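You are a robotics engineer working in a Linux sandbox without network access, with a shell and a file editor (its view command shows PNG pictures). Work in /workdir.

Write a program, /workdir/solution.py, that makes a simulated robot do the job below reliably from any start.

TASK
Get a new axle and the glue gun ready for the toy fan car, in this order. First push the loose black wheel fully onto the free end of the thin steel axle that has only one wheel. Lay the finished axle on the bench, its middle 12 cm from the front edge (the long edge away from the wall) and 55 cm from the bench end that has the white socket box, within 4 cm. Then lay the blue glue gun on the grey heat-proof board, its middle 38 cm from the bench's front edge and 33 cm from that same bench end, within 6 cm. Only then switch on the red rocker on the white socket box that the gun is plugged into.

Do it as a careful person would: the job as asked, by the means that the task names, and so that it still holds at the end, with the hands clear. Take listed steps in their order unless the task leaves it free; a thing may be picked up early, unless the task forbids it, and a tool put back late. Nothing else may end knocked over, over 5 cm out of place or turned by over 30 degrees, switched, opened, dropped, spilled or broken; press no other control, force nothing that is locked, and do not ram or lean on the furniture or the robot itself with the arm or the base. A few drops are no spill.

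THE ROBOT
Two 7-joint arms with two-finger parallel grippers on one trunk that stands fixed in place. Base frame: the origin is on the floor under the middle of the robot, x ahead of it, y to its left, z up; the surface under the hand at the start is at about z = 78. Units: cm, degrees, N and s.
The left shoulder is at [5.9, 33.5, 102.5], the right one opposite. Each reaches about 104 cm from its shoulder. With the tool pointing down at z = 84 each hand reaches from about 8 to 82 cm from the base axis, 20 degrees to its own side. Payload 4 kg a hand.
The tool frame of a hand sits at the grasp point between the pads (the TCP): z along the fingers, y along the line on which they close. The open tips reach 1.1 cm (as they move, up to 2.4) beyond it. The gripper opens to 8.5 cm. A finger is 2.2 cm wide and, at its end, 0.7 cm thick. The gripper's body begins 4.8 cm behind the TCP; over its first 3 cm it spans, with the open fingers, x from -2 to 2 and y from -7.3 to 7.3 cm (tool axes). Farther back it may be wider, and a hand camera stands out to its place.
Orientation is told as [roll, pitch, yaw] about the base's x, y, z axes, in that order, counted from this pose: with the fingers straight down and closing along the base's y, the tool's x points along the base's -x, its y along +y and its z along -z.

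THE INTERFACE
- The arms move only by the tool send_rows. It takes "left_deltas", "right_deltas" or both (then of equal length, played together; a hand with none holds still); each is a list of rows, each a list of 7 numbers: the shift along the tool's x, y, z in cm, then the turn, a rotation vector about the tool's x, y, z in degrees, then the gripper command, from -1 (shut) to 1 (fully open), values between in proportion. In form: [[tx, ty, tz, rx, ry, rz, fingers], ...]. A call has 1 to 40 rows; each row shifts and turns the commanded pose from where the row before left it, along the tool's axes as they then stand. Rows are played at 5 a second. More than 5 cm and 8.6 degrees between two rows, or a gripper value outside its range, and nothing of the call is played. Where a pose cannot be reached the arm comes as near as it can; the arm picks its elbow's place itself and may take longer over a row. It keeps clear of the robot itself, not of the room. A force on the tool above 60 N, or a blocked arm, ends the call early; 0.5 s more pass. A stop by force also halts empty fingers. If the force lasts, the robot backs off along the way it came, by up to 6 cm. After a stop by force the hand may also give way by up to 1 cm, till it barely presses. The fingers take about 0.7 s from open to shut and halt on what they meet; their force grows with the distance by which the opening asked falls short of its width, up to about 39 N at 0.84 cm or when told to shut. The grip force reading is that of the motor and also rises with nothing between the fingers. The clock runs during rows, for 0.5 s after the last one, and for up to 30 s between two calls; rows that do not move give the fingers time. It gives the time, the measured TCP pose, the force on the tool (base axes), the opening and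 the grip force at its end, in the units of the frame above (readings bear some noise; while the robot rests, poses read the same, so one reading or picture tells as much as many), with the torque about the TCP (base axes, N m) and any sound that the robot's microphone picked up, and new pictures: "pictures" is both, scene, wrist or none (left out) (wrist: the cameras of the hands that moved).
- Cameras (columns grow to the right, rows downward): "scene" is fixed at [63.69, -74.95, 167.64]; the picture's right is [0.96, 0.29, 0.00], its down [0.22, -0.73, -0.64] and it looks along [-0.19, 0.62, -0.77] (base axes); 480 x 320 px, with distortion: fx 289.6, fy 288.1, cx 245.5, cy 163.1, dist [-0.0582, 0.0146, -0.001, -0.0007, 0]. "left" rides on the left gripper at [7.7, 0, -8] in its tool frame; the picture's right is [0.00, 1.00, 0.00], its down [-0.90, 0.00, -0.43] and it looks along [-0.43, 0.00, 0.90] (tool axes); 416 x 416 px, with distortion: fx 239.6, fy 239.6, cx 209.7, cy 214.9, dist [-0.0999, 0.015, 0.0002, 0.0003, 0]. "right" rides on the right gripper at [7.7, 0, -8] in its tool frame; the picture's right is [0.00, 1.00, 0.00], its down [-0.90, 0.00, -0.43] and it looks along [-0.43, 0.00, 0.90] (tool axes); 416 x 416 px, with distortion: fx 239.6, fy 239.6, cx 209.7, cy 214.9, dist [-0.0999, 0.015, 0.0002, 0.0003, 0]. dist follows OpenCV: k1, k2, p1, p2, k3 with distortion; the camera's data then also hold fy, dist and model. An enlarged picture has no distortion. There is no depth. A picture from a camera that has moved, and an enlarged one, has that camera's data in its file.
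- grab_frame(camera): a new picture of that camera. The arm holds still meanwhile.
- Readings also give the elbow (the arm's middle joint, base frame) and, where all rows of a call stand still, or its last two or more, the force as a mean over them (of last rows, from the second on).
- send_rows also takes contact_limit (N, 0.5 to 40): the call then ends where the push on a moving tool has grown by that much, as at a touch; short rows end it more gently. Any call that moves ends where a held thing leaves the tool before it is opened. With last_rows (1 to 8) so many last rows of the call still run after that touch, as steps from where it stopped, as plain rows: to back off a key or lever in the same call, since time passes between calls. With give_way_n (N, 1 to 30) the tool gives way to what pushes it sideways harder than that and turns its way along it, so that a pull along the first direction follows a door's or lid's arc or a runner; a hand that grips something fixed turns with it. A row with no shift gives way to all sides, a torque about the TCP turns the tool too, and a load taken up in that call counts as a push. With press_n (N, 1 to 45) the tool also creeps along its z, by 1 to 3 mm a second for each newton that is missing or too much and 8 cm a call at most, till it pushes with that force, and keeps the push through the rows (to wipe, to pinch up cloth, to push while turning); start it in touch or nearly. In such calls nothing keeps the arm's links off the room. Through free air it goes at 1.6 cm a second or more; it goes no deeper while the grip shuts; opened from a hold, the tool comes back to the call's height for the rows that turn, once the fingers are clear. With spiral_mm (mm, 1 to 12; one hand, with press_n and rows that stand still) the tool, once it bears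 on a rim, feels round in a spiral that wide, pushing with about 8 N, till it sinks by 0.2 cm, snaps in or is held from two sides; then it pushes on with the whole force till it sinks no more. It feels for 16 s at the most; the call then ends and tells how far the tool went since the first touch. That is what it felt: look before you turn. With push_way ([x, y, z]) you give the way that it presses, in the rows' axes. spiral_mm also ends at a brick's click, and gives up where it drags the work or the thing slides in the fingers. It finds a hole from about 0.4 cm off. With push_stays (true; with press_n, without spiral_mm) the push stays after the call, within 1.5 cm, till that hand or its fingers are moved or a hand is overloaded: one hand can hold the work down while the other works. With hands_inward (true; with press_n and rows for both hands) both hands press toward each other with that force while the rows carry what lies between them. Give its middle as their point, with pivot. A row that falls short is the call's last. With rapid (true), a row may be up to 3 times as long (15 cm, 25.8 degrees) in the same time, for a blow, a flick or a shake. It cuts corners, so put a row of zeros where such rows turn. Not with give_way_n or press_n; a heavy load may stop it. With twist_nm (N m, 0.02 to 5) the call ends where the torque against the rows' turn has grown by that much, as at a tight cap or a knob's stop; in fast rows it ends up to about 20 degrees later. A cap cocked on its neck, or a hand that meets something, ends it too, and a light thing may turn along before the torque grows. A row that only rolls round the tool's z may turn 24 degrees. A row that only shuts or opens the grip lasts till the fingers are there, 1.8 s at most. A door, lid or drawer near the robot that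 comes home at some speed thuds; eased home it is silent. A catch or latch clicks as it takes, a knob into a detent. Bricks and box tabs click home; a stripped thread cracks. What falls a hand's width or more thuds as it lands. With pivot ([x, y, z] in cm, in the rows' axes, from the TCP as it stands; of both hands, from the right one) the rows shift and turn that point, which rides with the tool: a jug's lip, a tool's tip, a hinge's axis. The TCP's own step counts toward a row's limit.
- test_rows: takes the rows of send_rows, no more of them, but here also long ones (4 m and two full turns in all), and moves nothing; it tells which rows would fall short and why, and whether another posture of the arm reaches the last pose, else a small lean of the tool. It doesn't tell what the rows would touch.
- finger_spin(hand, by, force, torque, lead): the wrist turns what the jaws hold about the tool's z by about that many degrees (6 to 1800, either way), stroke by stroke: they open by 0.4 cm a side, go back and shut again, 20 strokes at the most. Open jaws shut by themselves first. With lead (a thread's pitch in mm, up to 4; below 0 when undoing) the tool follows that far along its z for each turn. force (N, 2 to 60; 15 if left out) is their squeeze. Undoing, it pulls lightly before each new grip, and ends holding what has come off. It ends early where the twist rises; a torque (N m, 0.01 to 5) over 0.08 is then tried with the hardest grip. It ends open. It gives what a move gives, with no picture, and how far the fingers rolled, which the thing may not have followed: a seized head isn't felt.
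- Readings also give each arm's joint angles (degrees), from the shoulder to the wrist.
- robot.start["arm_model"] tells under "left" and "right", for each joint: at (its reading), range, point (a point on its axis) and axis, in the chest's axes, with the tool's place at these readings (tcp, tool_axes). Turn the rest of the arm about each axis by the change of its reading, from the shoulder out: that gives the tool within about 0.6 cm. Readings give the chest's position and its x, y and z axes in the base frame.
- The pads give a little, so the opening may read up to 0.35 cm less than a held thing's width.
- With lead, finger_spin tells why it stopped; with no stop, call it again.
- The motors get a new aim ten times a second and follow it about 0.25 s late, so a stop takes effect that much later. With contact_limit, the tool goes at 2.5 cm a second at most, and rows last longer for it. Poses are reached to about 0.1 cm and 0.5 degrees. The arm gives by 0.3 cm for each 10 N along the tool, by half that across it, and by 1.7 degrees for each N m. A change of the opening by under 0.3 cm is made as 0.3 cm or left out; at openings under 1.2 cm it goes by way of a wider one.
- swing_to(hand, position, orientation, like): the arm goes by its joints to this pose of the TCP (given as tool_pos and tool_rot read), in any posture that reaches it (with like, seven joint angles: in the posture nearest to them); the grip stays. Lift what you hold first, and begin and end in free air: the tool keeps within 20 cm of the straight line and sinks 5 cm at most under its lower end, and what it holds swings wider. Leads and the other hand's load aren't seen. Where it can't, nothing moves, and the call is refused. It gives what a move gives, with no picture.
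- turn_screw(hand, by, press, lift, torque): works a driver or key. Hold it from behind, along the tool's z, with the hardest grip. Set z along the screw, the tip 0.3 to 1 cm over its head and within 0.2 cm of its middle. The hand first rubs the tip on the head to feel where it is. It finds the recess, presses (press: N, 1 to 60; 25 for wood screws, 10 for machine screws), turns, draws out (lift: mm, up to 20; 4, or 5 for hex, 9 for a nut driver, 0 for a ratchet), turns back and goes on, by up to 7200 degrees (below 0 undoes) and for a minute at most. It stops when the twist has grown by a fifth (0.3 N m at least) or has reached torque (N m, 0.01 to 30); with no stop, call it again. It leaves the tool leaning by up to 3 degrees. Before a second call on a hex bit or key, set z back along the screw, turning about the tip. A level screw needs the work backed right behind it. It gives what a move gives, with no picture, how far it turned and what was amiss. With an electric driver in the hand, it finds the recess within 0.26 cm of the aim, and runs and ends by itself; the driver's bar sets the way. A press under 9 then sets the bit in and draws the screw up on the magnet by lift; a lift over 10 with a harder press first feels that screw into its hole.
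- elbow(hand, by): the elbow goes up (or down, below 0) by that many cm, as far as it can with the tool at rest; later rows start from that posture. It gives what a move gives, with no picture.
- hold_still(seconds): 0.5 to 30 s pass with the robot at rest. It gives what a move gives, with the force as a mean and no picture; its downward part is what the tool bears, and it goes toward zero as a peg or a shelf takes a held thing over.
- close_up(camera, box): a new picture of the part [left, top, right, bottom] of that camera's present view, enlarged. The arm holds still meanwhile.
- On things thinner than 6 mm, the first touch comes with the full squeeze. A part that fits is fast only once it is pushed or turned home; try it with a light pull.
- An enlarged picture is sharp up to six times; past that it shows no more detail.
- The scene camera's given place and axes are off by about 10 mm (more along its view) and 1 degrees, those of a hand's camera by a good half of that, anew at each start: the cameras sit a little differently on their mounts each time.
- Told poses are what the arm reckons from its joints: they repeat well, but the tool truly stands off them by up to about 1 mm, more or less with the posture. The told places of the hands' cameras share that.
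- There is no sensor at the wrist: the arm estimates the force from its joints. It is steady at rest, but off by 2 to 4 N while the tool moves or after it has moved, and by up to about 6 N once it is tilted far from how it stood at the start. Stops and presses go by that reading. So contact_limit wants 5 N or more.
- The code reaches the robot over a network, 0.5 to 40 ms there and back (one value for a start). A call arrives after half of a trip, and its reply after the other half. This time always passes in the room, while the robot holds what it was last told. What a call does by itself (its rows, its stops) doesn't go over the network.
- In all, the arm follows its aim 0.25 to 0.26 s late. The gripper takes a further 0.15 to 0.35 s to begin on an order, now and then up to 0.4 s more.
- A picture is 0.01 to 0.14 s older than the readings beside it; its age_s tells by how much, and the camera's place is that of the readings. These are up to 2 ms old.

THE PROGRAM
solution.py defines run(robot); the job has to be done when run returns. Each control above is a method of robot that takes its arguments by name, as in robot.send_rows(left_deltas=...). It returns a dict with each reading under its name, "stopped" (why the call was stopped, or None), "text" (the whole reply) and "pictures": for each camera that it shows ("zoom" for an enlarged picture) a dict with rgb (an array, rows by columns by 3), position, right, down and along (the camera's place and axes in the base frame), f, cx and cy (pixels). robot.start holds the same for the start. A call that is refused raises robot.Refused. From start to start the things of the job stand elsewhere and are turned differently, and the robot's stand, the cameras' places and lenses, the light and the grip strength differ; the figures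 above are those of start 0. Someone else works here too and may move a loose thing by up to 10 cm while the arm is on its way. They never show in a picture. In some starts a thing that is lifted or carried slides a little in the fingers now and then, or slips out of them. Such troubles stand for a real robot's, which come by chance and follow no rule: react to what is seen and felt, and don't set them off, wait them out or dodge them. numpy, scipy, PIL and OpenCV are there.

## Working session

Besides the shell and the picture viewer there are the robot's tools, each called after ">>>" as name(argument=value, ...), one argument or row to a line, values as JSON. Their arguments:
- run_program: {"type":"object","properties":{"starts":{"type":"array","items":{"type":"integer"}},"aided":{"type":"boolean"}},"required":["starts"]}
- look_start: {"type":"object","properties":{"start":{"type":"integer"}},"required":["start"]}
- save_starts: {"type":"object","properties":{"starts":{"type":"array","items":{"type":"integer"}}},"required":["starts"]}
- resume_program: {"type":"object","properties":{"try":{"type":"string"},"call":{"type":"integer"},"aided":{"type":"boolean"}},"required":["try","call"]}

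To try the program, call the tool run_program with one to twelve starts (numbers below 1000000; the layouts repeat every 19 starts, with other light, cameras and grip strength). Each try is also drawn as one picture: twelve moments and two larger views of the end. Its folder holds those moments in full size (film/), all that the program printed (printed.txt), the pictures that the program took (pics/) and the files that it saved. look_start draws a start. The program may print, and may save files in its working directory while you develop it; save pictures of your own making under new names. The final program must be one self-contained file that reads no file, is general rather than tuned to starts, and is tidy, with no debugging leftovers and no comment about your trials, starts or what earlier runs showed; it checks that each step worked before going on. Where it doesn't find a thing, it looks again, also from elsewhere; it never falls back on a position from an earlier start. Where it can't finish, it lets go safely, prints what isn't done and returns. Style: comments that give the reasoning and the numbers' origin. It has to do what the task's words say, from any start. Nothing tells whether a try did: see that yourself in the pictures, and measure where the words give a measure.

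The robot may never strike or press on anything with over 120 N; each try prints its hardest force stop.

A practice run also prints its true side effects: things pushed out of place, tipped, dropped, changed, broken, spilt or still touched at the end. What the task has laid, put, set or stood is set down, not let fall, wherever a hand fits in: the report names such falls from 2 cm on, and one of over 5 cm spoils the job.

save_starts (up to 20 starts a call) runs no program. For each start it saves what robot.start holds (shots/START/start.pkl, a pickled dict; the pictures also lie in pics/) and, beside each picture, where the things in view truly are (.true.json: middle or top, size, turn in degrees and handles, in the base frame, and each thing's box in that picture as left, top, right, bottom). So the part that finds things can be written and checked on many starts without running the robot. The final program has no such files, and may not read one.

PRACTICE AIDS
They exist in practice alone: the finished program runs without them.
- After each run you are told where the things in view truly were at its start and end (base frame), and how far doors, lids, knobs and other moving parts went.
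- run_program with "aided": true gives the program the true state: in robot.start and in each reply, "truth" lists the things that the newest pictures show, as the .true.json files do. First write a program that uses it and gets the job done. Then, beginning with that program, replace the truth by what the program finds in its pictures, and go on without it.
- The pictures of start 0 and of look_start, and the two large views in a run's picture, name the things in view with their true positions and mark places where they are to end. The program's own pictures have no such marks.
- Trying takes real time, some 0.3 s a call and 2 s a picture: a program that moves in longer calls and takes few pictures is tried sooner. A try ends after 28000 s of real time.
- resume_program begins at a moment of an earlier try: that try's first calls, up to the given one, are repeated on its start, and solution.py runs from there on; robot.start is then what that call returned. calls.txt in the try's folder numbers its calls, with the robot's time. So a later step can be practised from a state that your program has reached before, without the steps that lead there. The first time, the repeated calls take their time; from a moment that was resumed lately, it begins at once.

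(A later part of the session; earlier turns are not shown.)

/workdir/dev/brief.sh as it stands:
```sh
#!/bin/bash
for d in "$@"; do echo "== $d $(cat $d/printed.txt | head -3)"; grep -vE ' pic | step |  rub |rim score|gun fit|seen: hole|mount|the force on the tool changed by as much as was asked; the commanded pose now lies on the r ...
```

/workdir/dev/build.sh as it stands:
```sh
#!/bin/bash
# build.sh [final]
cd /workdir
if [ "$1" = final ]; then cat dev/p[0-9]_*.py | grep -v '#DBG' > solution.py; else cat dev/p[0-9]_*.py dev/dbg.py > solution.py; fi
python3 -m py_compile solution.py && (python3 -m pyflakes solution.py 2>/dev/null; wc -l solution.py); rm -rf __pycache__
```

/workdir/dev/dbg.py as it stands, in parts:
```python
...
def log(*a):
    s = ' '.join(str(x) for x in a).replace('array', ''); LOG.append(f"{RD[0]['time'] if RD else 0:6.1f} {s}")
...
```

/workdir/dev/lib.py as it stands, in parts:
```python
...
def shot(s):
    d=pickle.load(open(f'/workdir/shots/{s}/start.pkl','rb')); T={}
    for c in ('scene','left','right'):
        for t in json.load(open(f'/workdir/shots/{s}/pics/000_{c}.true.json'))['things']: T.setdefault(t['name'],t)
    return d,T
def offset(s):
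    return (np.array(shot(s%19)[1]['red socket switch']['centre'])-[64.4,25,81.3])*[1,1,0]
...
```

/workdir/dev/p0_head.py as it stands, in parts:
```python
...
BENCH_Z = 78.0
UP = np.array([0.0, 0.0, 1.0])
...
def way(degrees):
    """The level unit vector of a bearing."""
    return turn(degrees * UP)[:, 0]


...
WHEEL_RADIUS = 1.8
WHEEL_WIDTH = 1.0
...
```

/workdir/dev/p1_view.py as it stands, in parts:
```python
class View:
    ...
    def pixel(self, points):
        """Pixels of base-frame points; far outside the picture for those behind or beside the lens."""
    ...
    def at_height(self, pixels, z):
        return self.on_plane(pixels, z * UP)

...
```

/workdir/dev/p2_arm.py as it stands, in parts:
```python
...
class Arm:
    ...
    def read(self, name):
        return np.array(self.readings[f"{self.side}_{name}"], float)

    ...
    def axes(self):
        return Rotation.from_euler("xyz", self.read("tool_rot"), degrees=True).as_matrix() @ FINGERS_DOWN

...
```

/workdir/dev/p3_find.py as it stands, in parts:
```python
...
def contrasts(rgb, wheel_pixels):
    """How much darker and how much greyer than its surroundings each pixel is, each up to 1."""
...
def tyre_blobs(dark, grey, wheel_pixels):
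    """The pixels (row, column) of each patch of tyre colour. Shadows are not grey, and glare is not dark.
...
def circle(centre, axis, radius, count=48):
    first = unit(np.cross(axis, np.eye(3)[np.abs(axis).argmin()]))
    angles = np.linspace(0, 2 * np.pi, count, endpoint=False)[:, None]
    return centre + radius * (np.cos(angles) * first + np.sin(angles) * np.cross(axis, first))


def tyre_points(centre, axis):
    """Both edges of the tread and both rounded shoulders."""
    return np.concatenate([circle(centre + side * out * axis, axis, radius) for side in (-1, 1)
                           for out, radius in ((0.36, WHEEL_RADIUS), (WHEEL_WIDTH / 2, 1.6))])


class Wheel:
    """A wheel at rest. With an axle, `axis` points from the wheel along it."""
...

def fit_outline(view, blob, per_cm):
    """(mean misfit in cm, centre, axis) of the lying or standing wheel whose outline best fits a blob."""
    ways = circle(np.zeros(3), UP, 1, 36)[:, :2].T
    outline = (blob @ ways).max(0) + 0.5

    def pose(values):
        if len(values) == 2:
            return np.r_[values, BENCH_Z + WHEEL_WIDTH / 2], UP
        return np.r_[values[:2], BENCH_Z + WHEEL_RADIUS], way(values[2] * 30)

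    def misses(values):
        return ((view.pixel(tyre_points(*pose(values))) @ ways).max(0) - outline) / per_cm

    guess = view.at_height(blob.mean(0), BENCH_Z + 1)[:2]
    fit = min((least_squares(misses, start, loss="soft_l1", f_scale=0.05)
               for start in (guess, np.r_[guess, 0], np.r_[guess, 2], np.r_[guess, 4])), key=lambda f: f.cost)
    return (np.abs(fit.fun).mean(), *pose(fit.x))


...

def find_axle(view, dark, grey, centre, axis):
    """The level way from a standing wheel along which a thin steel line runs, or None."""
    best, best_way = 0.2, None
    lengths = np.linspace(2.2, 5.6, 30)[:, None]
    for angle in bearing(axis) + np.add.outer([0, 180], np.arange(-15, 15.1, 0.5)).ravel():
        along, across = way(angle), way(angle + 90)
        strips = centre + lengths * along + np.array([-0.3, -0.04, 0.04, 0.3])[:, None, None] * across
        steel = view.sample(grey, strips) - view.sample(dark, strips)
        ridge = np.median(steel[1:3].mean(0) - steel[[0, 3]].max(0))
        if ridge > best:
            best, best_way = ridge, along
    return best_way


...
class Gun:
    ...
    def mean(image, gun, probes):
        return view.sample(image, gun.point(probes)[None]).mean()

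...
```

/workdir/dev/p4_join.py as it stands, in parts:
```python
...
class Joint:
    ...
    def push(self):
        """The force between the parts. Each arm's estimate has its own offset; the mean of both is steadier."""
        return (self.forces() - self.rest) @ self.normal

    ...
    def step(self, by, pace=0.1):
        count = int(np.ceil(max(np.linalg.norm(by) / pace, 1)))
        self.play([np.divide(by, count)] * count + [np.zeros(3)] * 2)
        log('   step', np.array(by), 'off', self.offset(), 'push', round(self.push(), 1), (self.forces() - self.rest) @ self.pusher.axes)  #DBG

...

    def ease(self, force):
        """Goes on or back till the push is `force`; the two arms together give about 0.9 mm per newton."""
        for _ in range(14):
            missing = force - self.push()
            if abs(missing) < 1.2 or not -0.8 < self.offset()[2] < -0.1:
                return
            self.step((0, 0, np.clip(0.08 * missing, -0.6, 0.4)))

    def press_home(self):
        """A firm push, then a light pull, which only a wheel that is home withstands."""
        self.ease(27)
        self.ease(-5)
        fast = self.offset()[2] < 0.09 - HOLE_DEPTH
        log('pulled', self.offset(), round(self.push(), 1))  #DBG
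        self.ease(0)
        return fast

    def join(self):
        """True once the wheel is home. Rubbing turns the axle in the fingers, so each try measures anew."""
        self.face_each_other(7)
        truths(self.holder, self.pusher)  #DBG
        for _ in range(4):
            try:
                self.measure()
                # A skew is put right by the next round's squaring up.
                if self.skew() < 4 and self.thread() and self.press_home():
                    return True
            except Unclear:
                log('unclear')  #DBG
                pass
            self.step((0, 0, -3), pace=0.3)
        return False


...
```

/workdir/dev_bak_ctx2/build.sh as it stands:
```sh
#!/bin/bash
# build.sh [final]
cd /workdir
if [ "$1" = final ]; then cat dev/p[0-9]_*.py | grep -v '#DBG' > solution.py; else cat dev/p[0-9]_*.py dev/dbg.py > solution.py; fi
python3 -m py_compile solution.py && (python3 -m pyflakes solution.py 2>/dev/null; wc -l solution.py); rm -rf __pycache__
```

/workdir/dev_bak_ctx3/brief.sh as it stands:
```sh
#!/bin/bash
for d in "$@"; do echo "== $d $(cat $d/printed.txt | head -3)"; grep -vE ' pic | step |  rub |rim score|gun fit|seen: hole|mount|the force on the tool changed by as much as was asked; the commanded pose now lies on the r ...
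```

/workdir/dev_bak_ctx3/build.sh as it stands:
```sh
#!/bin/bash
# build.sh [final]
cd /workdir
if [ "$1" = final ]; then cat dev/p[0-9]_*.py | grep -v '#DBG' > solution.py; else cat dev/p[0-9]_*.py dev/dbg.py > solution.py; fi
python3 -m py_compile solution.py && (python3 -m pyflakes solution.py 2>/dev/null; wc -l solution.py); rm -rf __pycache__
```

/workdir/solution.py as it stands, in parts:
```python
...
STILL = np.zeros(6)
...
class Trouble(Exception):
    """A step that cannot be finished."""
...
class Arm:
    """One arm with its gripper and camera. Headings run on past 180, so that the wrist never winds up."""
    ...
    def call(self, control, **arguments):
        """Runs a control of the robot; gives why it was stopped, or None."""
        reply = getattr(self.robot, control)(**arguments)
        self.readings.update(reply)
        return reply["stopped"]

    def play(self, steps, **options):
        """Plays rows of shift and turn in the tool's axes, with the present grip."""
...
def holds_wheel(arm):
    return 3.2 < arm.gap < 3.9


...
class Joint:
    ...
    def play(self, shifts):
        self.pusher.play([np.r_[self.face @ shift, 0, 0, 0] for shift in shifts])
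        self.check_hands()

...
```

```bash
cd /workdir && for d in runs/018* runs/019*; do echo "$d $(grep -cE ' wheel ' $d/log.txt) wheel, $(grep -cE ' gun \[' $d/log.txt) gun, $(grep -cE 'missed|LOST|unclear' $d/log.txt) miss, $(grep -c threaded $d/log.txt) thr; $(grep -E 'touched' $d/log.txt | tail -1 | sed -E 's/.*hole (\[[^]]*\]).*centre (\[[^]]*\]).*/\1 \2/') $(grep -E 'gun set' $d/log.txt | head -1| cut -c8-45)"; done
```

```text
runs/018_start101 2 wheel, 7 gun, 0 miss, 1 thr; [-0.15  0.    2.32] [-0.15 -0.    1.42] gun set [ 0.02 -0.06  0.23] 2.45 stopp
runs/018_start102 2 wheel, 1 gun, 0 miss, 1 thr; [-0.04  0.09  2.29] [-0.08  0.    1.18] gun set [ 0.01 -0.03  0.4 ] 2.46 stopp
runs/018_start103 2 wheel, 1 gun, 0 miss, 1 thr; [-0.27 -0.07  2.3 ] [-0.11 -0.    1.35] gun set [-0.01  0.01  0.01] 2.52 stopp
runs/018_start105 2 wheel, 1 gun, 0 miss, 0 thr; [-0.2   0.03  2.28] [-0.13  0.01  1.35] gun set [ 0.07 -0.03 -0.  ] 2.51 stopp
runs/018_start106 2 wheel, 1 gun, 0 miss, 0 thr; [-0.07  0.02  2.41] [-0.11 -0.    1.14] gun set [ 0.08 -0.02 -0.02] 2.52 stopp
runs/018_start107 2 wheel, 1 gun, 0 miss, 1 thr; [-0.03 -0.03  2.42] [-0.06  0.    1.24] gun set [ 0.11  0.   -0.02] 2.48 stopp
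runs/019_start114 2 wheel, 1 gun, 0 miss, 2 thr; [-0.19  0.14  2.13] [-0.12 -0.02  0.11] gun set [-0.01  0.11 -0.  ] 2.51 stopp
runs/019_start115 2 wheel, 1 gun, 0 miss, 1 thr; [-0.18  0.07  2.24] [-0.14 -0.    1.17] gun set [ 0.03  0.   -0.02] 2.57 stopp
runs/019_start116 12 wheel, 0 gun, 0 miss, 1 thr; [-0.07  0.1   2.23] [0.   0.   1.19] 
runs/019_start117 12 wheel, 0 gun, 0 miss, 1 thr; [-0.04  0.01  2.36] [-0.16  0.    1.22] 
runs/019_start118 2 wheel, 1 gun, 0 miss, 1 thr; [-0.13  0.01  2.27] [-0.17  0.    1.25] gun set [ 0.08 -0.03 -0.09] 2.51 stopp
runs/019_start127 2 wheel, 2 gun, 0 miss, 1 thr; [-0.31 -0.02  2.14] [-0.13 -0.    1.35] gun set [ 17.83 -27.7    4.32] 0.0 sto
runs/019_start128 2 wheel, 1 gun, 0 miss, 1 thr; [0.12 0.03 2.44] [-0.11  0.    1.19] gun set [ 0.01 -0.    0.  ] 2.56 stopp
runs/019_start129 2 wheel, 1 gun, 0 miss, 1 thr; [-0.16  0.06  1.93] [-0.14 -0.    1.39] gun set [0.09 0.07 0.15] 2.55 stopped 
runs/019_start130 12 wheel, 0 gun, 0 miss, 2 thr; [-0.02 -0.07  2.19] [-0.11  0.    1.35] 
runs/019_start131 2 wheel, 1 gun, 0 miss, 1 thr; [-0.07 -0.1   2.34] [-0.11  0.    1.3 ] gun set [0.   0.04 0.12] 2.57 stopped 
runs/019_start132 2 wheel, 1 gun, 0 miss, 1 thr; [-0.2   0.03  1.51] [-0.21 -0.    1.04] gun set [-0.02 -0.07 -0.  ] 2.55 stopp
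runs/019_start133 12 wheel, 0 gun, 0 miss, 1 thr; [ 0.14 -0.    2.32] [-0.11  0.    1.2 ] 
```

View /workdir/runs/019_start116/film.png

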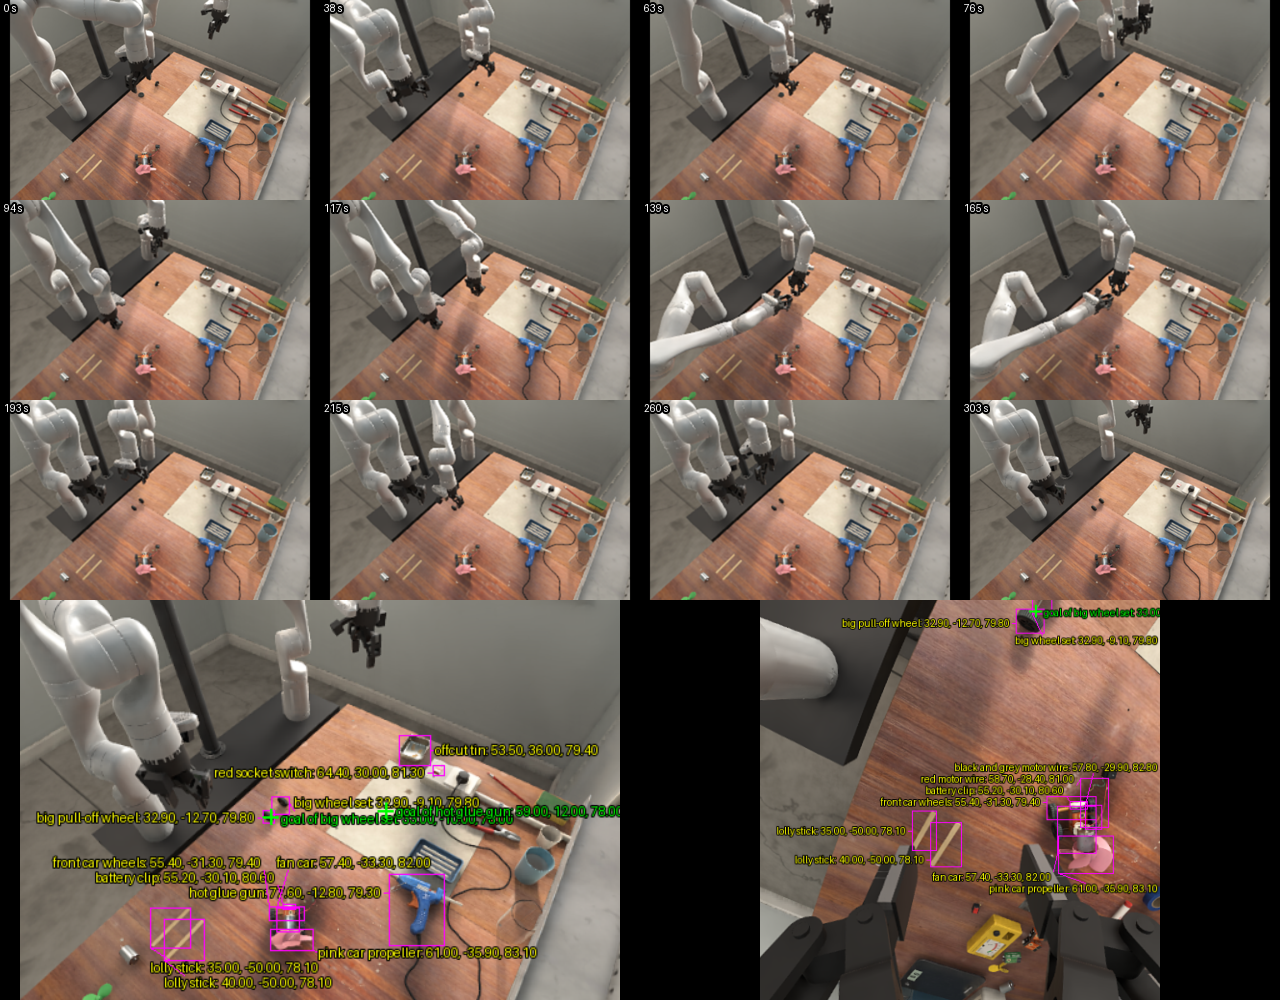

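```bash
cd /workdir && dev/brief.sh runs/019_start127 runs/019_start132 | cut -c1-220; grep -n '!' runs/019_start127/log.txt | cut -c1-250
```

```text
== runs/019_start127 
 24.1 bench [25.8 40. 78. ] 0.0 [69.12 25.07 81.6 ]
 59.9 wheel [33.98 -6.96 78.5 ] (([33.98, -6.96, 78.5 ]), ([0., 0., 1.]), False)
 75.6 wheel [36.81 4.95 79.8 ] (([36.79, 4.98, 79.8 ]), ([1. , 0.01, 0. ]), True)
 118.9 touched: hole [-0.31 -0.02 2.14] [ 0.02 -0. 1. ] tip [-6.52 -0.11 1.53] off [-0.12 -0.55 -0. ] centre [-0.13 -0. 1.35] way [-1. -0.02 0.03] skew 1.26
 141.1 threaded [ 0.03 0. -0.33] 0.12
 147.9 ! right ['heard: snap']
 164.8 pulled [-0.02 -0.01 -0.46] -4.5
 182.9 laid [-0.01 -0.07 -0.01] 3.6 True
 188.6 axle [ 37.77 -11.68 79.8 ] (([ 37.84, -17.98, 79.8 ]), 6.30)
 214.7 gun [ 83.21 -21.32 79.6 ] 114.28 (([ 83.06, -21.26, 79.6 ]), 113.83, 1) -155.71 [ 1.09 -10.95 0. ]
 215.9 gun still [ 0.03 -0.01 0. ]
 222.1 rest 0 0 -156.18 [ 3.92 -8.88 0. ]
 223.9 ! right ['STOP
 223.9 gun set [ 17.83 -27.7 4.32] 0.0 STOP
 239.7 gun lies [ 17.74 -28.4 1.6 ]
 248.3 gun [ 81.54 -21.4 79.6 ] 112.19 (([ 81.47, -21.58, 79.6 ]), 112.03, 1) -157.80 [ 0.81 -7.96 0. ]
 249.5 gun still [0.03 0.05 0. ]
 256.0 rest 0 0 -158.28 [ 2.48 -6.23 0. ]
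 266.7 gun set [0.1 0.08 0.09] 2.48 STOP
 280.6 gun lies [-0.04 -0.01 1.6 ]
 297.6 axle [ 37.75 -11.69 79.8 ] (([ 37.82, -17.99, 79.8 ]), 6.29)
 327.3 pressed [69.34 24.01 84.05] [69.39 25.04 81.6 ] [-0. -1. -0.] ['heard: click']
== runs/019_start132 
 26.4 bench [21. 45. 78.] 0.0 [64.25 29.92 81.6 ]
 62.5 wheel [29.03 -1.94 78.5 ] (([29.05, -1.96, 78.5 ]), ([0., 0., 1.]), False)
 78.5 wheel [31.83 9.95 79.8 ] (([31.8 , 9.94, 79.8 ]), ([1. , 0.01, 0. ]), True)
 122.1 touched: hole [-0.2 0.03 1.51] [ 0.03 -0. 1. ] tip [-6.6 -0.11 1.25] off [-0.15 -0.54 -0. ] centre [-0.21 -0. 1.04] way [-1. -0.02 0.03] skew 0.82
 138.8 threaded [ 0.05 -0.04 -0.36] 0.09
 145.8 ! right ['heard: snap']
 163.0 pulled [ 0.05 -0.07 -0.52] -5.9
 181.1 laid [ 0.06 0.01 -0.14] 3.57 True
 186.6 axle [33. -6.67 79.8 ] (([ 33.07, -12.98, 79.8 ]), 6.31)
 212.7 gun [ 81.89 -16.77 79.6 ] 292.98 (([ 81.82, -16.84, 79.6 ]), 292.37, 1) -157.01 [ 3.75 -13.49 0. ]
 213.9 gun still [-0.07 -0.07 0. ]
 220.0 rest 0 0 -158.13 [ 5.22 -13. 0. ]
 230.8 gun set [-0.02 -0.07 -0. ] 2.55 STOP
 244.0 gun lies [-0.23 0.14 1.6 ]
 261.0 axle [33. -6.66 79.8 ] (([ 33.08, -12.97, 79.8 ]), 6.30)
 289.9 pressed [64.39 28.9 84.01] [64.42 29.99 81.6 ] [-0. -1. -0.] ['heard: click']
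55: 147.9    ! right ['heard: snap']
69: 182.9    ! left ["stopped in row 17 (left hand): the force on the tool changed by as much as was asked; the commanded pose now lies on the row's line, as far along as the tool got"]
82: 223.9    ! right ['stopped in row 6 (right hand): the held thing left the tool; the commanded pose is now the measured one']
96: 266.7    ! right ["stopped in row 17 (right hand): the force on the tool changed by as much as was asked; the commanded pose now lies on the row's line, as far along as the tool got"]
105: 327.3    ! left ['heard: click', "stopped in row 23 (left hand): the force on the tool changed by as much as was asked; the commanded pose now lies on the row's line, as far along as the tool got"]
```

```bash
cd /workdir && cat > dev/t_moved.py <<'EOF'
exec(open('dev/lib.py').read())
import re
for r in sys.argv[1:]:
    s=int(r.split('start')[1]); T=shot(s%19)[1]
    txt=open(r+'/log.txt').read(); o=[]
    def first(pat,k=0):
        m=re.findall(pat+r' \[([^\]]*)\]',txt)
        return np.array([float(x) for x in m[k].split()]) if len(m)>k else None
    g=first(' gun'); w=first(' wheel'); a=first(' wheel',1)
    print(r[5:], 'wheel',w[:2]-offset(s)[:2],'set',a[:2]-offset(s)[:2],'gun',None if g is None else g[:2]-T['hot glue gun']['centre'][:2])
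EOF
python3 dev/t_moved.py runs/018* runs/019*
```

```text
018_start101 wheel [29. -7.] set [31.87  5.07] gun [ 0.39 -0.26]
018_start102 wheel [28.92 -7.01] set [31.91  5.01] gun [ 0.36 -0.2 ]
018_start103 wheel [29.05 -6.88] set [31.77  4.98] gun [-0.22 -0.04]
018_start105 wheel [28.91 -7.03] set [31.87  4.95] gun [0.21 0.11]
018_start106 wheel [28.97 -6.94] set [31.81  4.92] gun [0.27 0.14]
018_start107 wheel [28.99 -7.01] set [31.73  5.03] gun [-0.19 -0.2 ]
019_start114 wheel [29.06 -7.07] set [31.95  4.99] gun [-0.21  0.26]
019_start115 wheel [28.98 -7.09] set [31.84  4.94] gun [ 0.08 -0.29]
019_start116 wheel [29.03 -7.07] set [31.97  4.87] gun None
019_start117 wheel [28.92 -6.99] set [31.79  4.99] gun None
019_start118 wheel [29.03 -7.01] set [31.9   5.02] gun [ 0.48 -0.14]
019_start127 wheel [28.98 -6.96] set [31.81  4.95] gun [ 0.11 -0.02]
019_start128 wheel [28.98 -7.11] set [31.82  4.94] gun [-0.01 -0.05]
019_start129 wheel [28.9 -7. ] set [31.66  4.95] gun [0.29 0.06]
019_start130 wheel [28.98 -7.  ] set [31.8   4.89] gun None
019_start131 wheel [29.1  -7.04] set [31.8   4.94] gun [0.16 0.11]
019_start132 wheel [29.03 -6.94] set [31.83  4.95] gun [-0.01  0.03]
019_start133 wheel [29.08 -7.2 ] set [31.89  4.98] gun None
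```

```bash
cd /workdir && python3 - <<'EOF'
p='dev/p3_find.py'; s=open(p).read()
old=s[s.index('def fit_outline'):s.index('def find_axle')]
new='''def fit_outline(view, blob, per_cm, lying):
    """(mean misfit in cm, centre, axis) of a lying or a standing wheel laid over a blob's outline."""
    ways = circle(np.zeros(3), UP, 1, 36)[:, :2].T
    outline = (blob @ ways).max(0) + 0.5

    def pose(values):
        if lying:
            return np.r_[values, BENCH_Z + WHEEL_WIDTH / 2], UP
        return np.r_[values[:2], BENCH_Z + WHEEL_RADIUS], way(values[2] * 30)

    def misses(values):
        return ((view.pixel(tyre_points(*pose(values))) @ ways).max(0) - outline) / per_cm

    guess = view.at_height(blob.mean(0), BENCH_Z + 1)[:2]
    starts = [guess] if lying else [np.r_[guess, angle] for angle in (0, 2, 4)]
    fit = min((least_squares(misses, start, loss="soft_l1", f_scale=0.05) for start in starts), key=lambda f: f.cost)
    return (np.abs(fit.fun).mean(), *pose(fit.x))


def fit_wheel(view, near):
    """The wheel that fits the black thing nearest to a place within 1 mm, or None."""
    per_cm = view.lens[0, 0] / ((near - view.place) @ view.axes[:, 2])
    size = 2 * WHEEL_RADIUS * per_cm
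    dark, grey = contrasts(view.rgb, size)
    blobs = [b[:, ::-1] for b in tyre_blobs(dark, grey, size) if 1.5 < len(b) / per_cm ** 2 < 20]
    away = [np.linalg.norm(b.mean(0) - view.pixel(near)) / per_cm for b in blobs]
    fits = [fit_outline(view, blob, per_cm, lying) for blob, cm in zip(blobs, away) if cm < min(away) + 1.5
            for lying in (True, False)]
    log('   misfit', round(min([f[0] for f in fits], default=9), 3))  #DBG
    fits = sorted((fit for fit in fits if fit[0] < 0.1), key=lambda fit: fit[0])
    # Seen at 45 degrees, a standing wheel has the outline of a lying one; an axle settles that.
    for _, centre, axis in fits:
        axle = find_axle(view, dark, grey, centre, axis) if axis[2] == 0 else None
        if axle is not None:
            return Wheel(centre, axle, True)
    return Wheel(*fits[0][1:], False) if fits else None


'''
s=s.replace(old,new); open(p,'w').write(s)

p='dev/p4_join.py'; s=open(p).read()
old=s[s.index('    def ease'):s.index('    def join')]
new='''    def ease(self, force):
        """Goes on or back till the push is `force`; the two arms together give about 0.9 mm per newton.

        False if the parts give way instead: by more than a slide in the fingers, or by coming apart.
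        """
        start = self.offset()[2]
        for _ in range(20):
            missing = force - self.push()
            if abs(missing) < 1.2:
                return True
            if not -1.8 < self.offset()[2] - start < 0.25:
                break
            self.step((0, 0, np.clip(0.08 * missing, -0.6, 0.4)))
        return False

    def press_home(self):
        """A push over the 24 N of the firmest fit, then a light pull, which only a wheel that is home withstands."""
        fast = self.ease(27) and self.ease(-5)
        log('pulled', self.offset(), round(self.push(), 1), fast)  #DBG
        self.ease(0)
        return fast

'''
s=s.replace(old,new); open(p,'w').write(s)
EOF
python3 dev/t_fit.py runs/018* runs/019*; grep -n HOLE_DEPTH dev/p*.py
```

```text
018_start101 w0.01/0.1L w0.01/0.1A a0.01/0.4A a0.02/0.5A 0.41
018_start102 w0.01/0.0L w0.01/0.0A a0.01/0.4A a0.02/0.4A 0.44
018_start103 w0.01/0.0L w0.01/0.0A a0.01/0.4A a0.02/0.4A 0.49
018_start105 w0.01/0.1L w0.01/0.1A a0.02/0.2A a0.03/0.2A 0.41
018_start106 w0.01/0.1L w0.01/0.1A a0.02/0.2A a0.02/0.2A 0.4
018_start107 w0.01/0.0L w0.01/0.0A a0.01/0.5A a0.02/0.5A 0.37
019_start114 w0.01/0.1L w0.01/0.1A a0.01/0.2A a0.02/0.3A a0.01/0.3A a0.03/0.3A 0.48
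019_start115 w0.01/0.0L w0.01/0.0A a0.01/0.3A a0.02/0.4A a0.01/0.3A a0.02/0.4A 0.48
019_start116 w0.01/0.1L w0.02/0.1A a0.04/0.6A a0.03/0.5A w0.04/0.1A 0.4
019_start117 w0.01/0.0L w0.01/0.1A a0.02/0.3A a0.03/0.3A w0.03/0.0A 0.26
019_start118 w0.01/0.0L w0.01/0.1A a0.01/0.5A a0.02/0.5A a0.01/0.5A a0.02/0.5A 0.43
019_start127 w0.01/0.0L w0.01/0.0A a0.02/0.3A a0.03/0.3A a0.02/0.3A a0.03/0.3A 0.52
019_start128 w0.01/0.0L w0.01/0.0A a0.02/0.3A a0.03/0.3A a0.02/0.3A a0.03/0.4A 0.45
019_start129 w0.01/0.1L w0.01/0.1A a0.02/0.2A a0.02/0.2A a0.02/0.2A a0.02/0.2A 0.67
019_start130 w0.02/0.0L w0.02/0.1A a0.04/0.3A a0.03/0.4A w0.06/0.1A 0.31
019_start131 w0.01/0.0L w0.01/0.0A a0.01/0.4A a0.01/0.3A a0.01/0.4A a0.02/0.3A 0.4
019_start132 w0.01/0.0L w0.02/0.0A a0.02/0.1A a0.03/0.2A a0.02/0.1A a0.03/0.2A 0.51
019_start133 w0.01/0.1L w0.01/0.0A a0.02/0.3A a0.03/0.3A w0.03/0.1A 0.2
dev/p0_head.py:66:HOLE_DEPTH = 0.5
```

```bash
cd /workdir && cat > dev/inject.py <<'EOF'


# practice harness: lets go of a held wheel at a random row
import os
_play = Arm.play
INJ = {}
def _inj(self, steps, **options):
    if not INJ:
        rng = np.random.default_rng(int(self.robot.start['pictures']['left']['rgb'].sum()))
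        m = os.getcwd().split('start')[-1]
        plans = PLANS[int(m) % len(PLANS)] if m.isdigit() else PLANS[rng.integers(len(PLANS))]
        INJ.update(left=0, right=0, plans=list(plans)); log('INJECT plan', plans, os.getcwd())
    if self.grip == -1 and holds_wheel(self) and np.any(steps):
        for plan in INJ['plans']:
            side, row = plan
            k = row - INJ[side]
            if side == self.side and k < len(steps):
                INJ['plans'].remove(plan); INJ[side] = 0
                k = max(k, 0)
                rows = [[*map(float, s), -1.0] for s in steps[max(k - 36, 0):k]] + [[*map(float, s), 0.3] for s in steps[k:k + 3]]
                if k > 36: _play(self, steps[:k - 36])
                self.call('send_rows', **{f'{side}_deltas': rows}); self.aimed_heading = self.heading
                self.play([STILL] * 6)
                log('INJECT drop', side, row, self.place, self.heading, self.lean)
                for t in self.robot.grab_frame(camera='scene').get('truth', []) + self.robot.grab_frame(camera=side).get('truth', []):
                    if t['name'].startswith('big'): log('  TRUE', {k: v for k, v in t.items() if k in ('name', 'centre', 'yaw', 'tilt')})
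                return 'left'
        log('rows', self.side, INJ[self.side], len(steps), sys._getframe(2).f_code.co_name)
        INJ[self.side] += len(steps)
    return _play(self, steps, **options)
Arm.play = _inj
import sys
EOF
cat > dev/plans.py <<'EOF'
PLANS = [[('right', 3), ('left', 3)], [('right', 9), ('left', 12)], [('right', 28), ('left', 22)], [('left', 30), ('right', 36)], [('right', 44)], [('left', 36)]]
def move_gun(arm, bench, rocker): raise Trouble('harness end')
EOF
dev/build.sh && cat dev/inject.py dev/plans.py >> solution.py
```

```text
1239 solution.py
```

>>> run_program(
  starts=[0,3,9],
  aided=true,
)

```text
start 0: the program ran to its end; ended at 332 s after 186 calls; force stops 0; side effects: none; picture: runs/020_start0/film.png
truly, at the start (base frame, cm): big wheel set middle [34.8, 5.0, 79.8], turned -90.0 degrees; bench front strip top [34.0, -35.0, 78.0], turned -90.0 degrees; hot glue gun middle [75.0, -30.2, 79.3], turned -39.0 degrees; grey heat-proof board top [59.0, 7.0, 78.0], turned -90.0 degrees; red socket switch middle [64.4, 25.0, 81.3], turned to -11.0 degrees (shut -11.0, open 11.0); lolly stick offcut middle [52.5, 18.0, 78.1], turned -40.0 degrees; offcut tin middle [53.5, 31.0, 79.4], turned -84.0 degrees; lolly stick offcut middle [54.5, 29.5, 78.2], turned -120.0 degrees; big pull-off wheel middle [29.0, -7.0, 78.5], turned -90.0 degrees; lolly stick offcut middle [52.2, 33.0, 78.2], turned -70.0 degrees; lolly stick offcut middle [55.0, 32.5, 78.2], turned -85.0 degrees; glue gun plug middle [72.0, 24.3, 82.4], turned 0.0 degrees
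truly, at the end (base frame, cm): big wheel set middle [32.6, -14.6, 79.8], turned 180.0 degrees; bench front strip top [34.0, -35.0, 78.0], turned -90.0 degrees; hot glue gun middle [75.0, -30.2, 79.3], turned -39.0 degrees; grey heat-proof board top [59.0, 7.0, 78.0], turned -90.0 degrees; red socket switch middle [64.4, 25.0, 81.3], turned to -11.0 degrees (shut -11.0, open 11.0); big pull-off wheel middle [32.5, -18.0, 79.8], turned 180.0 degrees; battery clip middle [55.3, -35.1, 80.6], turned -139.0 degrees; black and grey motor wire middle [57.8, -34.9, 82.8]; offcut tin middle [53.5, 31.0, 79.4], turned -84.0 degrees; fan car middle [57.4, -38.3, 82.0], turned -139.0 degrees; front car wheels middle [55.4, -36.3, 79.4], turned to -0.1 degrees (shut 0.0, open 360.0); red motor wire middle [58.7, -33.3, 81.0]; wired switch rocker middle [57.6, -28.0, 79.3], turned to -12.0 degrees (shut -12.0, open 12.0); lolly stick middle [35.0, -55.0, 78.1], turned -90.0 degrees; wired rocker switch middle [57.7, -28.2, 78.7], turned -151.0 degrees; pink car propeller middle [61.0, -40.9, 83.1], turned to -0.0 degrees (shut 0.0, open 360.0)
truly, parts that move: red socket switch turns from -11 (shut) to 11 (open) degrees: -11 at the start, -11 to -11 on the way, -11 at the end; front car wheels turns from 0 (shut) to 360 (open) degrees: -0.1 at the start, -0.1 to -0.1 on the way, -0.1 at the end; wired switch rocker turns from -12 (shut) to 12 (open) degrees: -12 at the start, -12 to -12 on the way, -12 at the end; pink car propeller turns from 0 (shut) to 360 (open) degrees: -0 at the start, -0 to -0 on the way, -0 at the end; rear car wheels turns from 0 (shut) to 360 (open) degrees: -0.1 at the start, -0.1 to -0.1 on the way, -0.1 at the end; loaded glue stick slides from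 0 (shut) to 74 (open) mm: 0 at the start, 0 to 0 on the way, 0 at the end
Stopped, because harness end. Not done: lay the glue gun on the board; switch the socket on.

start 3: the program ran to its end; ended at 281 s after 145 calls; force stops 0; side effects: none; picture: runs/020_start3/film.png
truly, at the start (base frame, cm): big wheel set middle [39.8, 10.0, 79.8], turned -90.0 degrees; bench front strip top [39.0, -30.0, 78.0], turned -90.0 degrees; hot glue gun middle [77.0, -19.9, 79.3], turned 179.0 degrees; grey heat-proof board top [64.0, 12.0, 78.0], turned -90.0 degrees; red socket switch middle [69.4, 30.0, 81.3], turned to -11.0 degrees (shut -11.0, open 11.0); big pull-off wheel middle [34.0, -2.0, 78.5], turned -90.0 degrees; battery clip middle [60.2, -30.1, 80.6], turned -139.0 degrees; wired switch rocker middle [62.6, -23.0, 79.3], turned to -12.0 degrees (shut -12.0, open 12.0); lolly stick offcut middle [57.5, 23.0, 78.1], turned -40.0 degrees; wired rocker switch middle [62.7, -23.2, 78.7], turned -151.0 degrees; red motor wire middle [63.7, -28.4, 81.0]; front car wheels middle [60.4, -31.3, 79.4], turned to -0.1 degrees (shut 0.0, open 360.0); fan car middle [62.4, -33.3, 82.0], turned -139.0 degrees; offcut tin middle [58.5, 36.0, 79.4], turned -84.0 degrees; lolly stick offcut middle [59.5, 34.4, 78.2], turned -120.0 degrees; lolly stick offcut middle [57.2, 37.9, 78.2], turned -70.0 degrees
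truly, at the end (base frame, cm): big wheel set middle [37.7, -9.8, 79.8], turned -180.0 degrees; bench front strip top [39.0, -30.0, 78.0], turned -90.0 degrees; hot glue gun middle [77.0, -19.9, 79.3], turned 179.0 degrees; grey heat-proof board top [64.0, 12.0, 78.0], turned -90.0 degrees; red socket switch middle [69.4, 30.0, 81.3], turned to -11.0 degrees (shut -11.0, open 11.0); big pull-off wheel middle [37.7, -13.2, 79.8], turned -180.0 degrees; lolly stick middle [40.0, -50.0, 78.1], turned -90.0 degrees; lolly stick middle [45.0, -50.0, 78.1], turned -90.0 degrees; battery clip middle [60.2, -30.1, 80.6], turned -139.0 degrees; lolly stick offcut middle [57.2, 37.9, 78.2], turned -70.0 degrees; offcut tin middle [58.5, 36.0, 79.4], turned -84.0 degrees; black and grey motor wire middle [62.8, -29.9, 82.8]; front car wheels middle [60.4, -31.3, 79.4], turned to -0.1 degrees (shut 0.0, open 360.0); fan car middle [62.4, -33.3, 82.0], turned -139.0 degrees; lolly stick offcut middle [57.5, 23.0, 78.1], turned -40.0 degrees; lolly stick offcut middle [59.5, 34.4, 78.2], turned -120.0 degrees
truly, parts that move: red socket switch turns from -11 (shut) to 11 (open) degrees: -11 at the start, -11 to -11 on the way, -11 at the end; wired switch rocker turns from -12 (shut) to 12 (open) degrees: -12 at the start, -12 to -12 on the way, -12 at the end; front car wheels turns from 0 (shut) to 360 (open) degrees: -0.1 at the start, -0.1 to -0.1 on the way, -0.1 at the end; rear car wheels turns from 0 (shut) to 360 (open) degrees: -0.1 at the start, -0.1 to -0.1 on the way, -0.1 at the end; pink car propeller turns from 0 (shut) to 360 (open) degrees: -0 at the start, -0 to -0 on the way, -0 at the end; glue gun wire stand turns from -18 (shut) to 50 (open) degrees: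 0 at the start, 0 to 0 on the way, 0 at the end
Stopped, because harness end. Not done: lay the glue gun on the board; switch the socket on.

start 9: the program ran to its end; ended at 259 s after 134 calls; force stops 0; side effects: none; picture: runs/020_start9/film.png
truly, at the start (base frame, cm): big wheel set middle [34.8, 0.0, 79.8], turned -90.0 degrees; bench front strip top [34.0, -40.0, 78.0], turned -90.0 degrees; hot glue gun middle [73.5, -31.9, 79.3], turned 118.0 degrees; grey heat-proof board top [59.0, 2.0, 78.0], turned -90.0 degrees; red socket switch middle [64.4, 20.0, 81.3], turned to -11.0 degrees (shut -11.0, open 11.0); black and grey motor wire middle [57.8, -39.9, 82.8]; wired switch rocker middle [57.6, -33.0, 79.3], turned to -12.0 degrees (shut -12.0, open 12.0); battery clip middle [55.2, -40.1, 80.6], turned -139.0 degrees; red motor wire middle [58.7, -38.4, 81.0]; wired rocker switch middle [57.7, -33.2, 78.7], turned -151.0 degrees; fan car middle [57.4, -43.3, 82.0], turned -139.0 degrees; front car wheels middle [55.4, -41.3, 79.4], turned to -0.1 degrees (shut 0.0, open 360.0); pink car propeller middle [61.0, -45.9, 83.1], turned to -0.0 degrees (shut 0.0, open 360.0); rear car wheels middle [58.4, -43.9, 79.8], turned to -0.1 degrees (shut 0.0, open 360.0); big pull-off wheel middle [29.0, -12.0, 78.5], turned -90.0 degrees; offcut tin middle [53.5, 26.0, 79.4], turned -84.0 degrees
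truly, at the end (base frame, cm): big wheel set middle [32.6, -19.7, 79.8], turned -180.0 degrees; bench front strip top [34.0, -40.0, 78.0], turned -90.0 degrees; hot glue gun middle [73.5, -31.9, 79.3], turned 118.0 degrees; grey heat-proof board top [59.0, 2.0, 78.0], turned -90.0 degrees; red socket switch middle [64.4, 20.0, 81.3], turned to -11.0 degrees (shut -11.0, open 11.0); big pull-off wheel middle [32.6, -23.2, 79.8], turned -178.0 degrees; lolly stick offcut middle [52.2, 27.9, 78.2], turned -70.0 degrees; battery clip middle [55.2, -40.1, 80.6], turned -139.0 degrees; offcut tin middle [53.5, 26.0, 79.4], turned -84.0 degrees; lolly stick offcut middle [55.0, 27.4, 78.2], turned -85.0 degrees; front car wheels middle [55.4, -41.3, 79.4], turned to -0.1 degrees (shut 0.0, open 360.0); lolly stick offcut middle [54.5, 24.4, 78.2], turned -120.0 degrees; red motor wire middle [58.7, -38.4, 81.0]; fan car middle [57.4, -43.3, 82.0], turned -139.0 degrees; wired switch rocker middle [57.6, -33.0, 79.3], turned to -12.0 degrees (shut -12.0, open 12.0); wired rocker switch middle [57.7, -33.2, 78.7], turned -151.0 degrees
truly, parts that move: red socket switch turns from -11 (shut) to 11 (open) degrees: -11 at the start, -11 to -11 on the way, -11 at the end; wired switch rocker turns from -12 (shut) to 12 (open) degrees: -12 at the start, -12 to -12 on the way, -12 at the end; front car wheels turns from 0 (shut) to 360 (open) degrees: -0.1 at the start, -0.1 to -0.1 on the way, -0.1 at the end; pink car propeller turns from 0 (shut) to 360 (open) degrees: -0 at the start, -0 to -0 on the way, -0 at the end; rear car wheels turns from 0 (shut) to 360 (open) degrees: -0.1 at the start, -0.1 to -0.1 on the way, -0.1 at the end; glue gun wire stand turns from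 -18 (shut) to 50 (open) degrees: 0 at the start, 0 to 0 on the way, 0 at the end
Stopped, because harness end. Not done: lay the glue gun on the board; switch the socket on.
```

```bash
cd /workdir && for d in runs/020*; do dev/brief.sh $d | grep -vE 'misfit|TRUE big|rows' | awk '!s[substr($0,8)]++' | cut -c1-150; done; grep rows runs/020_start9/log.txt | awk '{print $3,$4,$5,$6}' | grep -v ' play' | tr '\n' ';'
```

```text
== runs/020_start0 Stopped, because harness end. Not done: lay the glue gun on the board; switch the socket on.
 4.6 INJECT plan [('right', 3), ('left', 3)] /workdir/runs/020_start0
 24.7 bench [21.09 40.32 78. ] -0.5 [64.39 25.03 81.6 ]
 64.7 wheel [29.04 -6.93 78.5 ] (([29.09, -6.89, 78.5 ]), ([0., 0., 1.]), False)
 74.2 INJECT drop right 3 [29.04 -6.89 82.91] -89.99 [-0.2 -0.3 0. ]
 74.2 TRUE {'name': 'big wheel set', 'centre': [34.8, 5.0, 79.8], 'yaw': -90.0, 'tilt': 90}
 74.2 TRUE {'name': 'big pull-off wheel', 'centre': [28.9, -6.9, 78.5], 'yaw': -90.0, 'tilt': 0}
 74.2 missed 0.0 None
 86.5 wheel [28.99 -6.81 78.5 ] (([28.99, -6.81, 78.5 ]), ([0., 0., 1.]), False)
 104.4 wheel [31.82 5.11 79.8 ] (([31.74, 5.1 , 79.8 ]), ([1. , 0.01, 0. ]), True)
 114.5 INJECT drop left 3 [31.79 5. 83.91] 0.39 [ 0.3 0. -0. ]
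 114.5 TRUE {'name': 'big wheel set', 'centre': [34.7, 5.0, 79.8], 'yaw': -90.0, 'tilt': 90}
 114.5 TRUE {'name': 'big pull-off wheel', 'centre': [33.4, -32.7, 81.7], 'yaw': -150.0, 'tilt': 1}
 114.5 missed 0.0 None
 124.8 wheel [ 31.9 -16.62 79.8 ] (([ 31.85, -16.71, 79.8 ]), ([1. , 0.02, 0. ]), True)
 171.0 touched: hole [-0.17 -0.12 2.26] [0.03 0. 1. ] tip [-6.53 -0.04 1.42] off [ 0.01 -0.58 0. ] centre [-0.13 -0. 1.3 ] way [-1. -0.01 0.02] skew 0
 230.7 threaded [-0.25 0.32 -0.04] 0.29
 252.2 touched: hole [-0.12 -0.08 1.93] [0.04 0. 1. ] tip [-6.47 -0.01 1.34] off [ 0.1 -0.55 -0. ] centre [-0.07 0. 1.27] way [-1. -0. 0.01] skew 1.39
 266.1 threaded [-0.03 -0.03 -0.33] 0.08
 273.1 ! right ['heard: snap']
 290.2 pulled [-0.02 -0.02 -0.51] -4.8 True
 308.6 laid [-0.04 -0.04 -0.23] 3.56 True
 313.9 axle [ 32.6 -11.53 79.8 ] (([ 32.55, -17.84, 79.8 ]), 6.30)
== runs/020_start3 Stopped, because harness end. Not done: lay the glue gun on the board; switch the socket on.
 3.3 INJECT plan [('left', 30), ('right', 36)] /workdir/runs/020_start3
 23.4 bench [26. 45. 78.] 0.0 [69.33 29.92 81.6 ]
 62.4 wheel [33.92 -1.97 78.5 ] (([33.92, -1.95, 78.5 ]), ([0., 0., 1.]), False)
 78.7 wheel [36.8 9.98 79.8 ] (([36.76, 9.96, 79.8 ]), ([1. , 0.01, 0. ]), True)
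 93.8 INJECT drop left 30 [37.05 6.45 83.93] 115.50 [-0.41 -0.31 0. ]
 93.8 TRUE {'name': 'big wheel set', 'centre': [35.7, 9.4, 79.8], 'yaw': 24.0, 'tilt': 90}
 93.8 TRUE {'name': 'big pull-off wheel', 'centre': [39.0, -28.0, 81.5], 'yaw': -90.0, 'tilt': 0}
 96.5 ! left ['STOP
 105.1 INJECT drop right 36 [30.86 -4.94 82.72] -137.60 [-28.25 -41.46 0. ]
 105.1 TRUE {'name': 'big wheel set', 'centre': [34.5, 8.7, 79.6], 'yaw': 42.0, 'tilt': 94}
 105.1 TRUE {'name': 'big pull-off wheel', 'centre': [33.2, -8.6, 78.5], 'yaw': -111.0, 'tilt': 0}
 105.1 LOST 0.0 0.0
 132.9 wheel [33.1 -8.53 78.5 ] (([33.11, -8.55, 78.5 ]), ([0., 0., 1.]), False)
 153.6 wheel [36.5 6.33 79.8 ] (([36.53, 6.33, 79.8 ]), ([-0.65, 0.76, 0. ]), True)
 190.3 touched: hole [-0.11 0.06 2.33] [-0. 0. 1.] tip [-6.47 -0.02 1.02] off [-0.09 -0.49 -0. ] centre [-0.07 -0. 0.81] way [-1. -0. 0.03] skew 1.86
 220.8 threaded [ 0.01 0.01 -0.36] 0.16
 227.7 ! right ['heard: snap']
 243.3 pulled [-0. -0.01 -0.52] -5.4 True
 258.8 laid [-0.01 -0.08 0.1 ] 3.55 True
 263.9 axle [37.61 -6.86 79.8 ] (([ 37.66, -13.23, 79.8 ]), 6.37)
== runs/020_start9 Stopped, because harness end. Not done: lay the glue gun on the board; switch the socket on.
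 5.8 INJECT plan [('left', 30), ('right', 36)] /workdir/runs/020_start9
 26.0 bench [21.04 35.12 78. ] -0.5 [64.27 19.98 81.6 ]
 64.3 wheel [ 29.03 -11.98 78.5 ] (([ 29.05, -11.92, 78.5 ]), ([0., 0., 1.]), False)
 80.8 wheel [31.81 -0.07 79.8 ] (([31.79, -0.05, 79.8 ]), ([1. , 0.01, 0. ]), True)
 95.8 INJECT drop left 30 [34.11 0.7 83.93] 115.49 [-0.18 -0.09 0. ]
 95.8 TRUE {'name': 'big wheel set', 'centre': [32.9, 3.4, 79.8], 'yaw': 24.0, 'tilt': 90}
 95.8 TRUE {'name': 'big pull-off wheel', 'centre': [33.4, -38.1, 81.5], 'yaw': -90.0, 'tilt': 0}
 101.1 ! left ['STOP
 102.6 ! right ['right hand out of reach, approached as far as the arm can: row 5 (row 5: joint 4 at its end (1 is at the shoulder); short by 1.0 cm a
 104.3 INJECT drop right 36 [ 32.08 -34.16 83.45] -96.32 [ 1.91 -9.16 0. ]
 104.3 TRUE {'name': 'big wheel set', 'centre': [33.4, 3.1, 80.5], 'yaw': 32.0, 'tilt': 78}
 104.3 TRUE {'name': 'big pull-off wheel', 'centre': [32.3, -34.2, 81.5], 'yaw': -96.0, 'tilt': 9}
 104.3 LOST 0.0 3.6
 128.7 wheel [34.54 0.77 79.8 ] (([34.57, 0.82, 79.8 ]), ([-0.48, 0.88, 0. ]), True)
 167.0 touched: hole [-0.12 -0.11 2.3 ] [0.01 0. 1. ] tip [-6.56 0.01 1.36] off [-0.08 -0.57 -0. ] centre [-0.17 -0. 1.19] way [-1. 0. 0.03] skew 1.30
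 193.9 threaded [ 0.09 -0.01 -0.37] 0.14
 200.8 ! right ['heard: snap']
 218.9 pulled [ 0.01 0.01 -0.52] -4.3 True
 236.7 laid [ 0.02 -0.11 0.12] 3.55 True
 241.8 axle [ 32.55 -16.81 79.8 ] (([ 32.6 , -23.18, 79.8 ]), 6.37)
right 0 4 pick_wheel;right 4 10 stand_aside;left 0 4 pick_wheel;right 0 8 assemble;right 8 5 stand_aside;left 0 4 pick_wheel;left 4 39 assemble;left 43 7 face_each_other;right 13 19 square_up;right 32 3 square_up;right 35 6 step;right 41 6 step;right 47 4 step;right 51 4 step;right 55 4 step;right 59 4 step;right 63 4 step;right 67 4 step;right 71 4 step;right 75 4 step;right 79 4 step;right 83 5 step;right 88 4 step;right 92 3 step;right 95 4 step;right 99 4 step;right 103 4 step;right 107 4 step;right 111 6 thread;right 117 6 thread;right 123 6 thread;right 129 6 thread;right 135 6 thread;right 141 6 thread;right 147 6 thread;right 153 6 thread;right 159 6 thread;right 165 7 step;right 172 6 step;right 178 6 step;right 184 6 step;right 190 6 step;right 196 6 step;right 202 6 step;right 208 4 step;right 212 4 step;right 216 8 step;right 224 8 step;right 232 8 step;right 240 8 step;right 248 8 step;right 256 4 step;right 260 6 step;right 266 4 step;left 50 11 lay_axle;left 61 20 lay_axle;
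```

```bash
cd /workdir && grep -E '!|rows' runs/020_start9/log.txt | head -14 | cut -c1-420; grep -lE 'out of reach' runs/01[89]*/log.txt
```

```text
  70.2 rows right 0 4 pick_wheel
  71.5 rows right 4 10 stand_aside
  85.8 rows left 0 4 pick_wheel
 101.1    ! left ['stopped in row 23 (left hand): the held thing left the tool; the commanded pose is now the measured one']
 102.6    ! right ['right hand out of reach, approached as far as the arm can: row 5 (row 5: joint 4 at its end (1 is at the shoulder); short by 1.0 cm and 3.0 degrees)']
 104.3 rows right 0 8 assemble
 106.5 rows right 8 5 stand_aside
 134.2 rows left 0 4 pick_wheel
 135.6 rows left 4 39 assemble
 143.9 rows left 43 7 face_each_other
 145.9 rows right 13 19 square_up
 150.2 rows right 32 3 square_up
 151.3 rows right 35 6 step
 153.1 rows right 41 6 step
```

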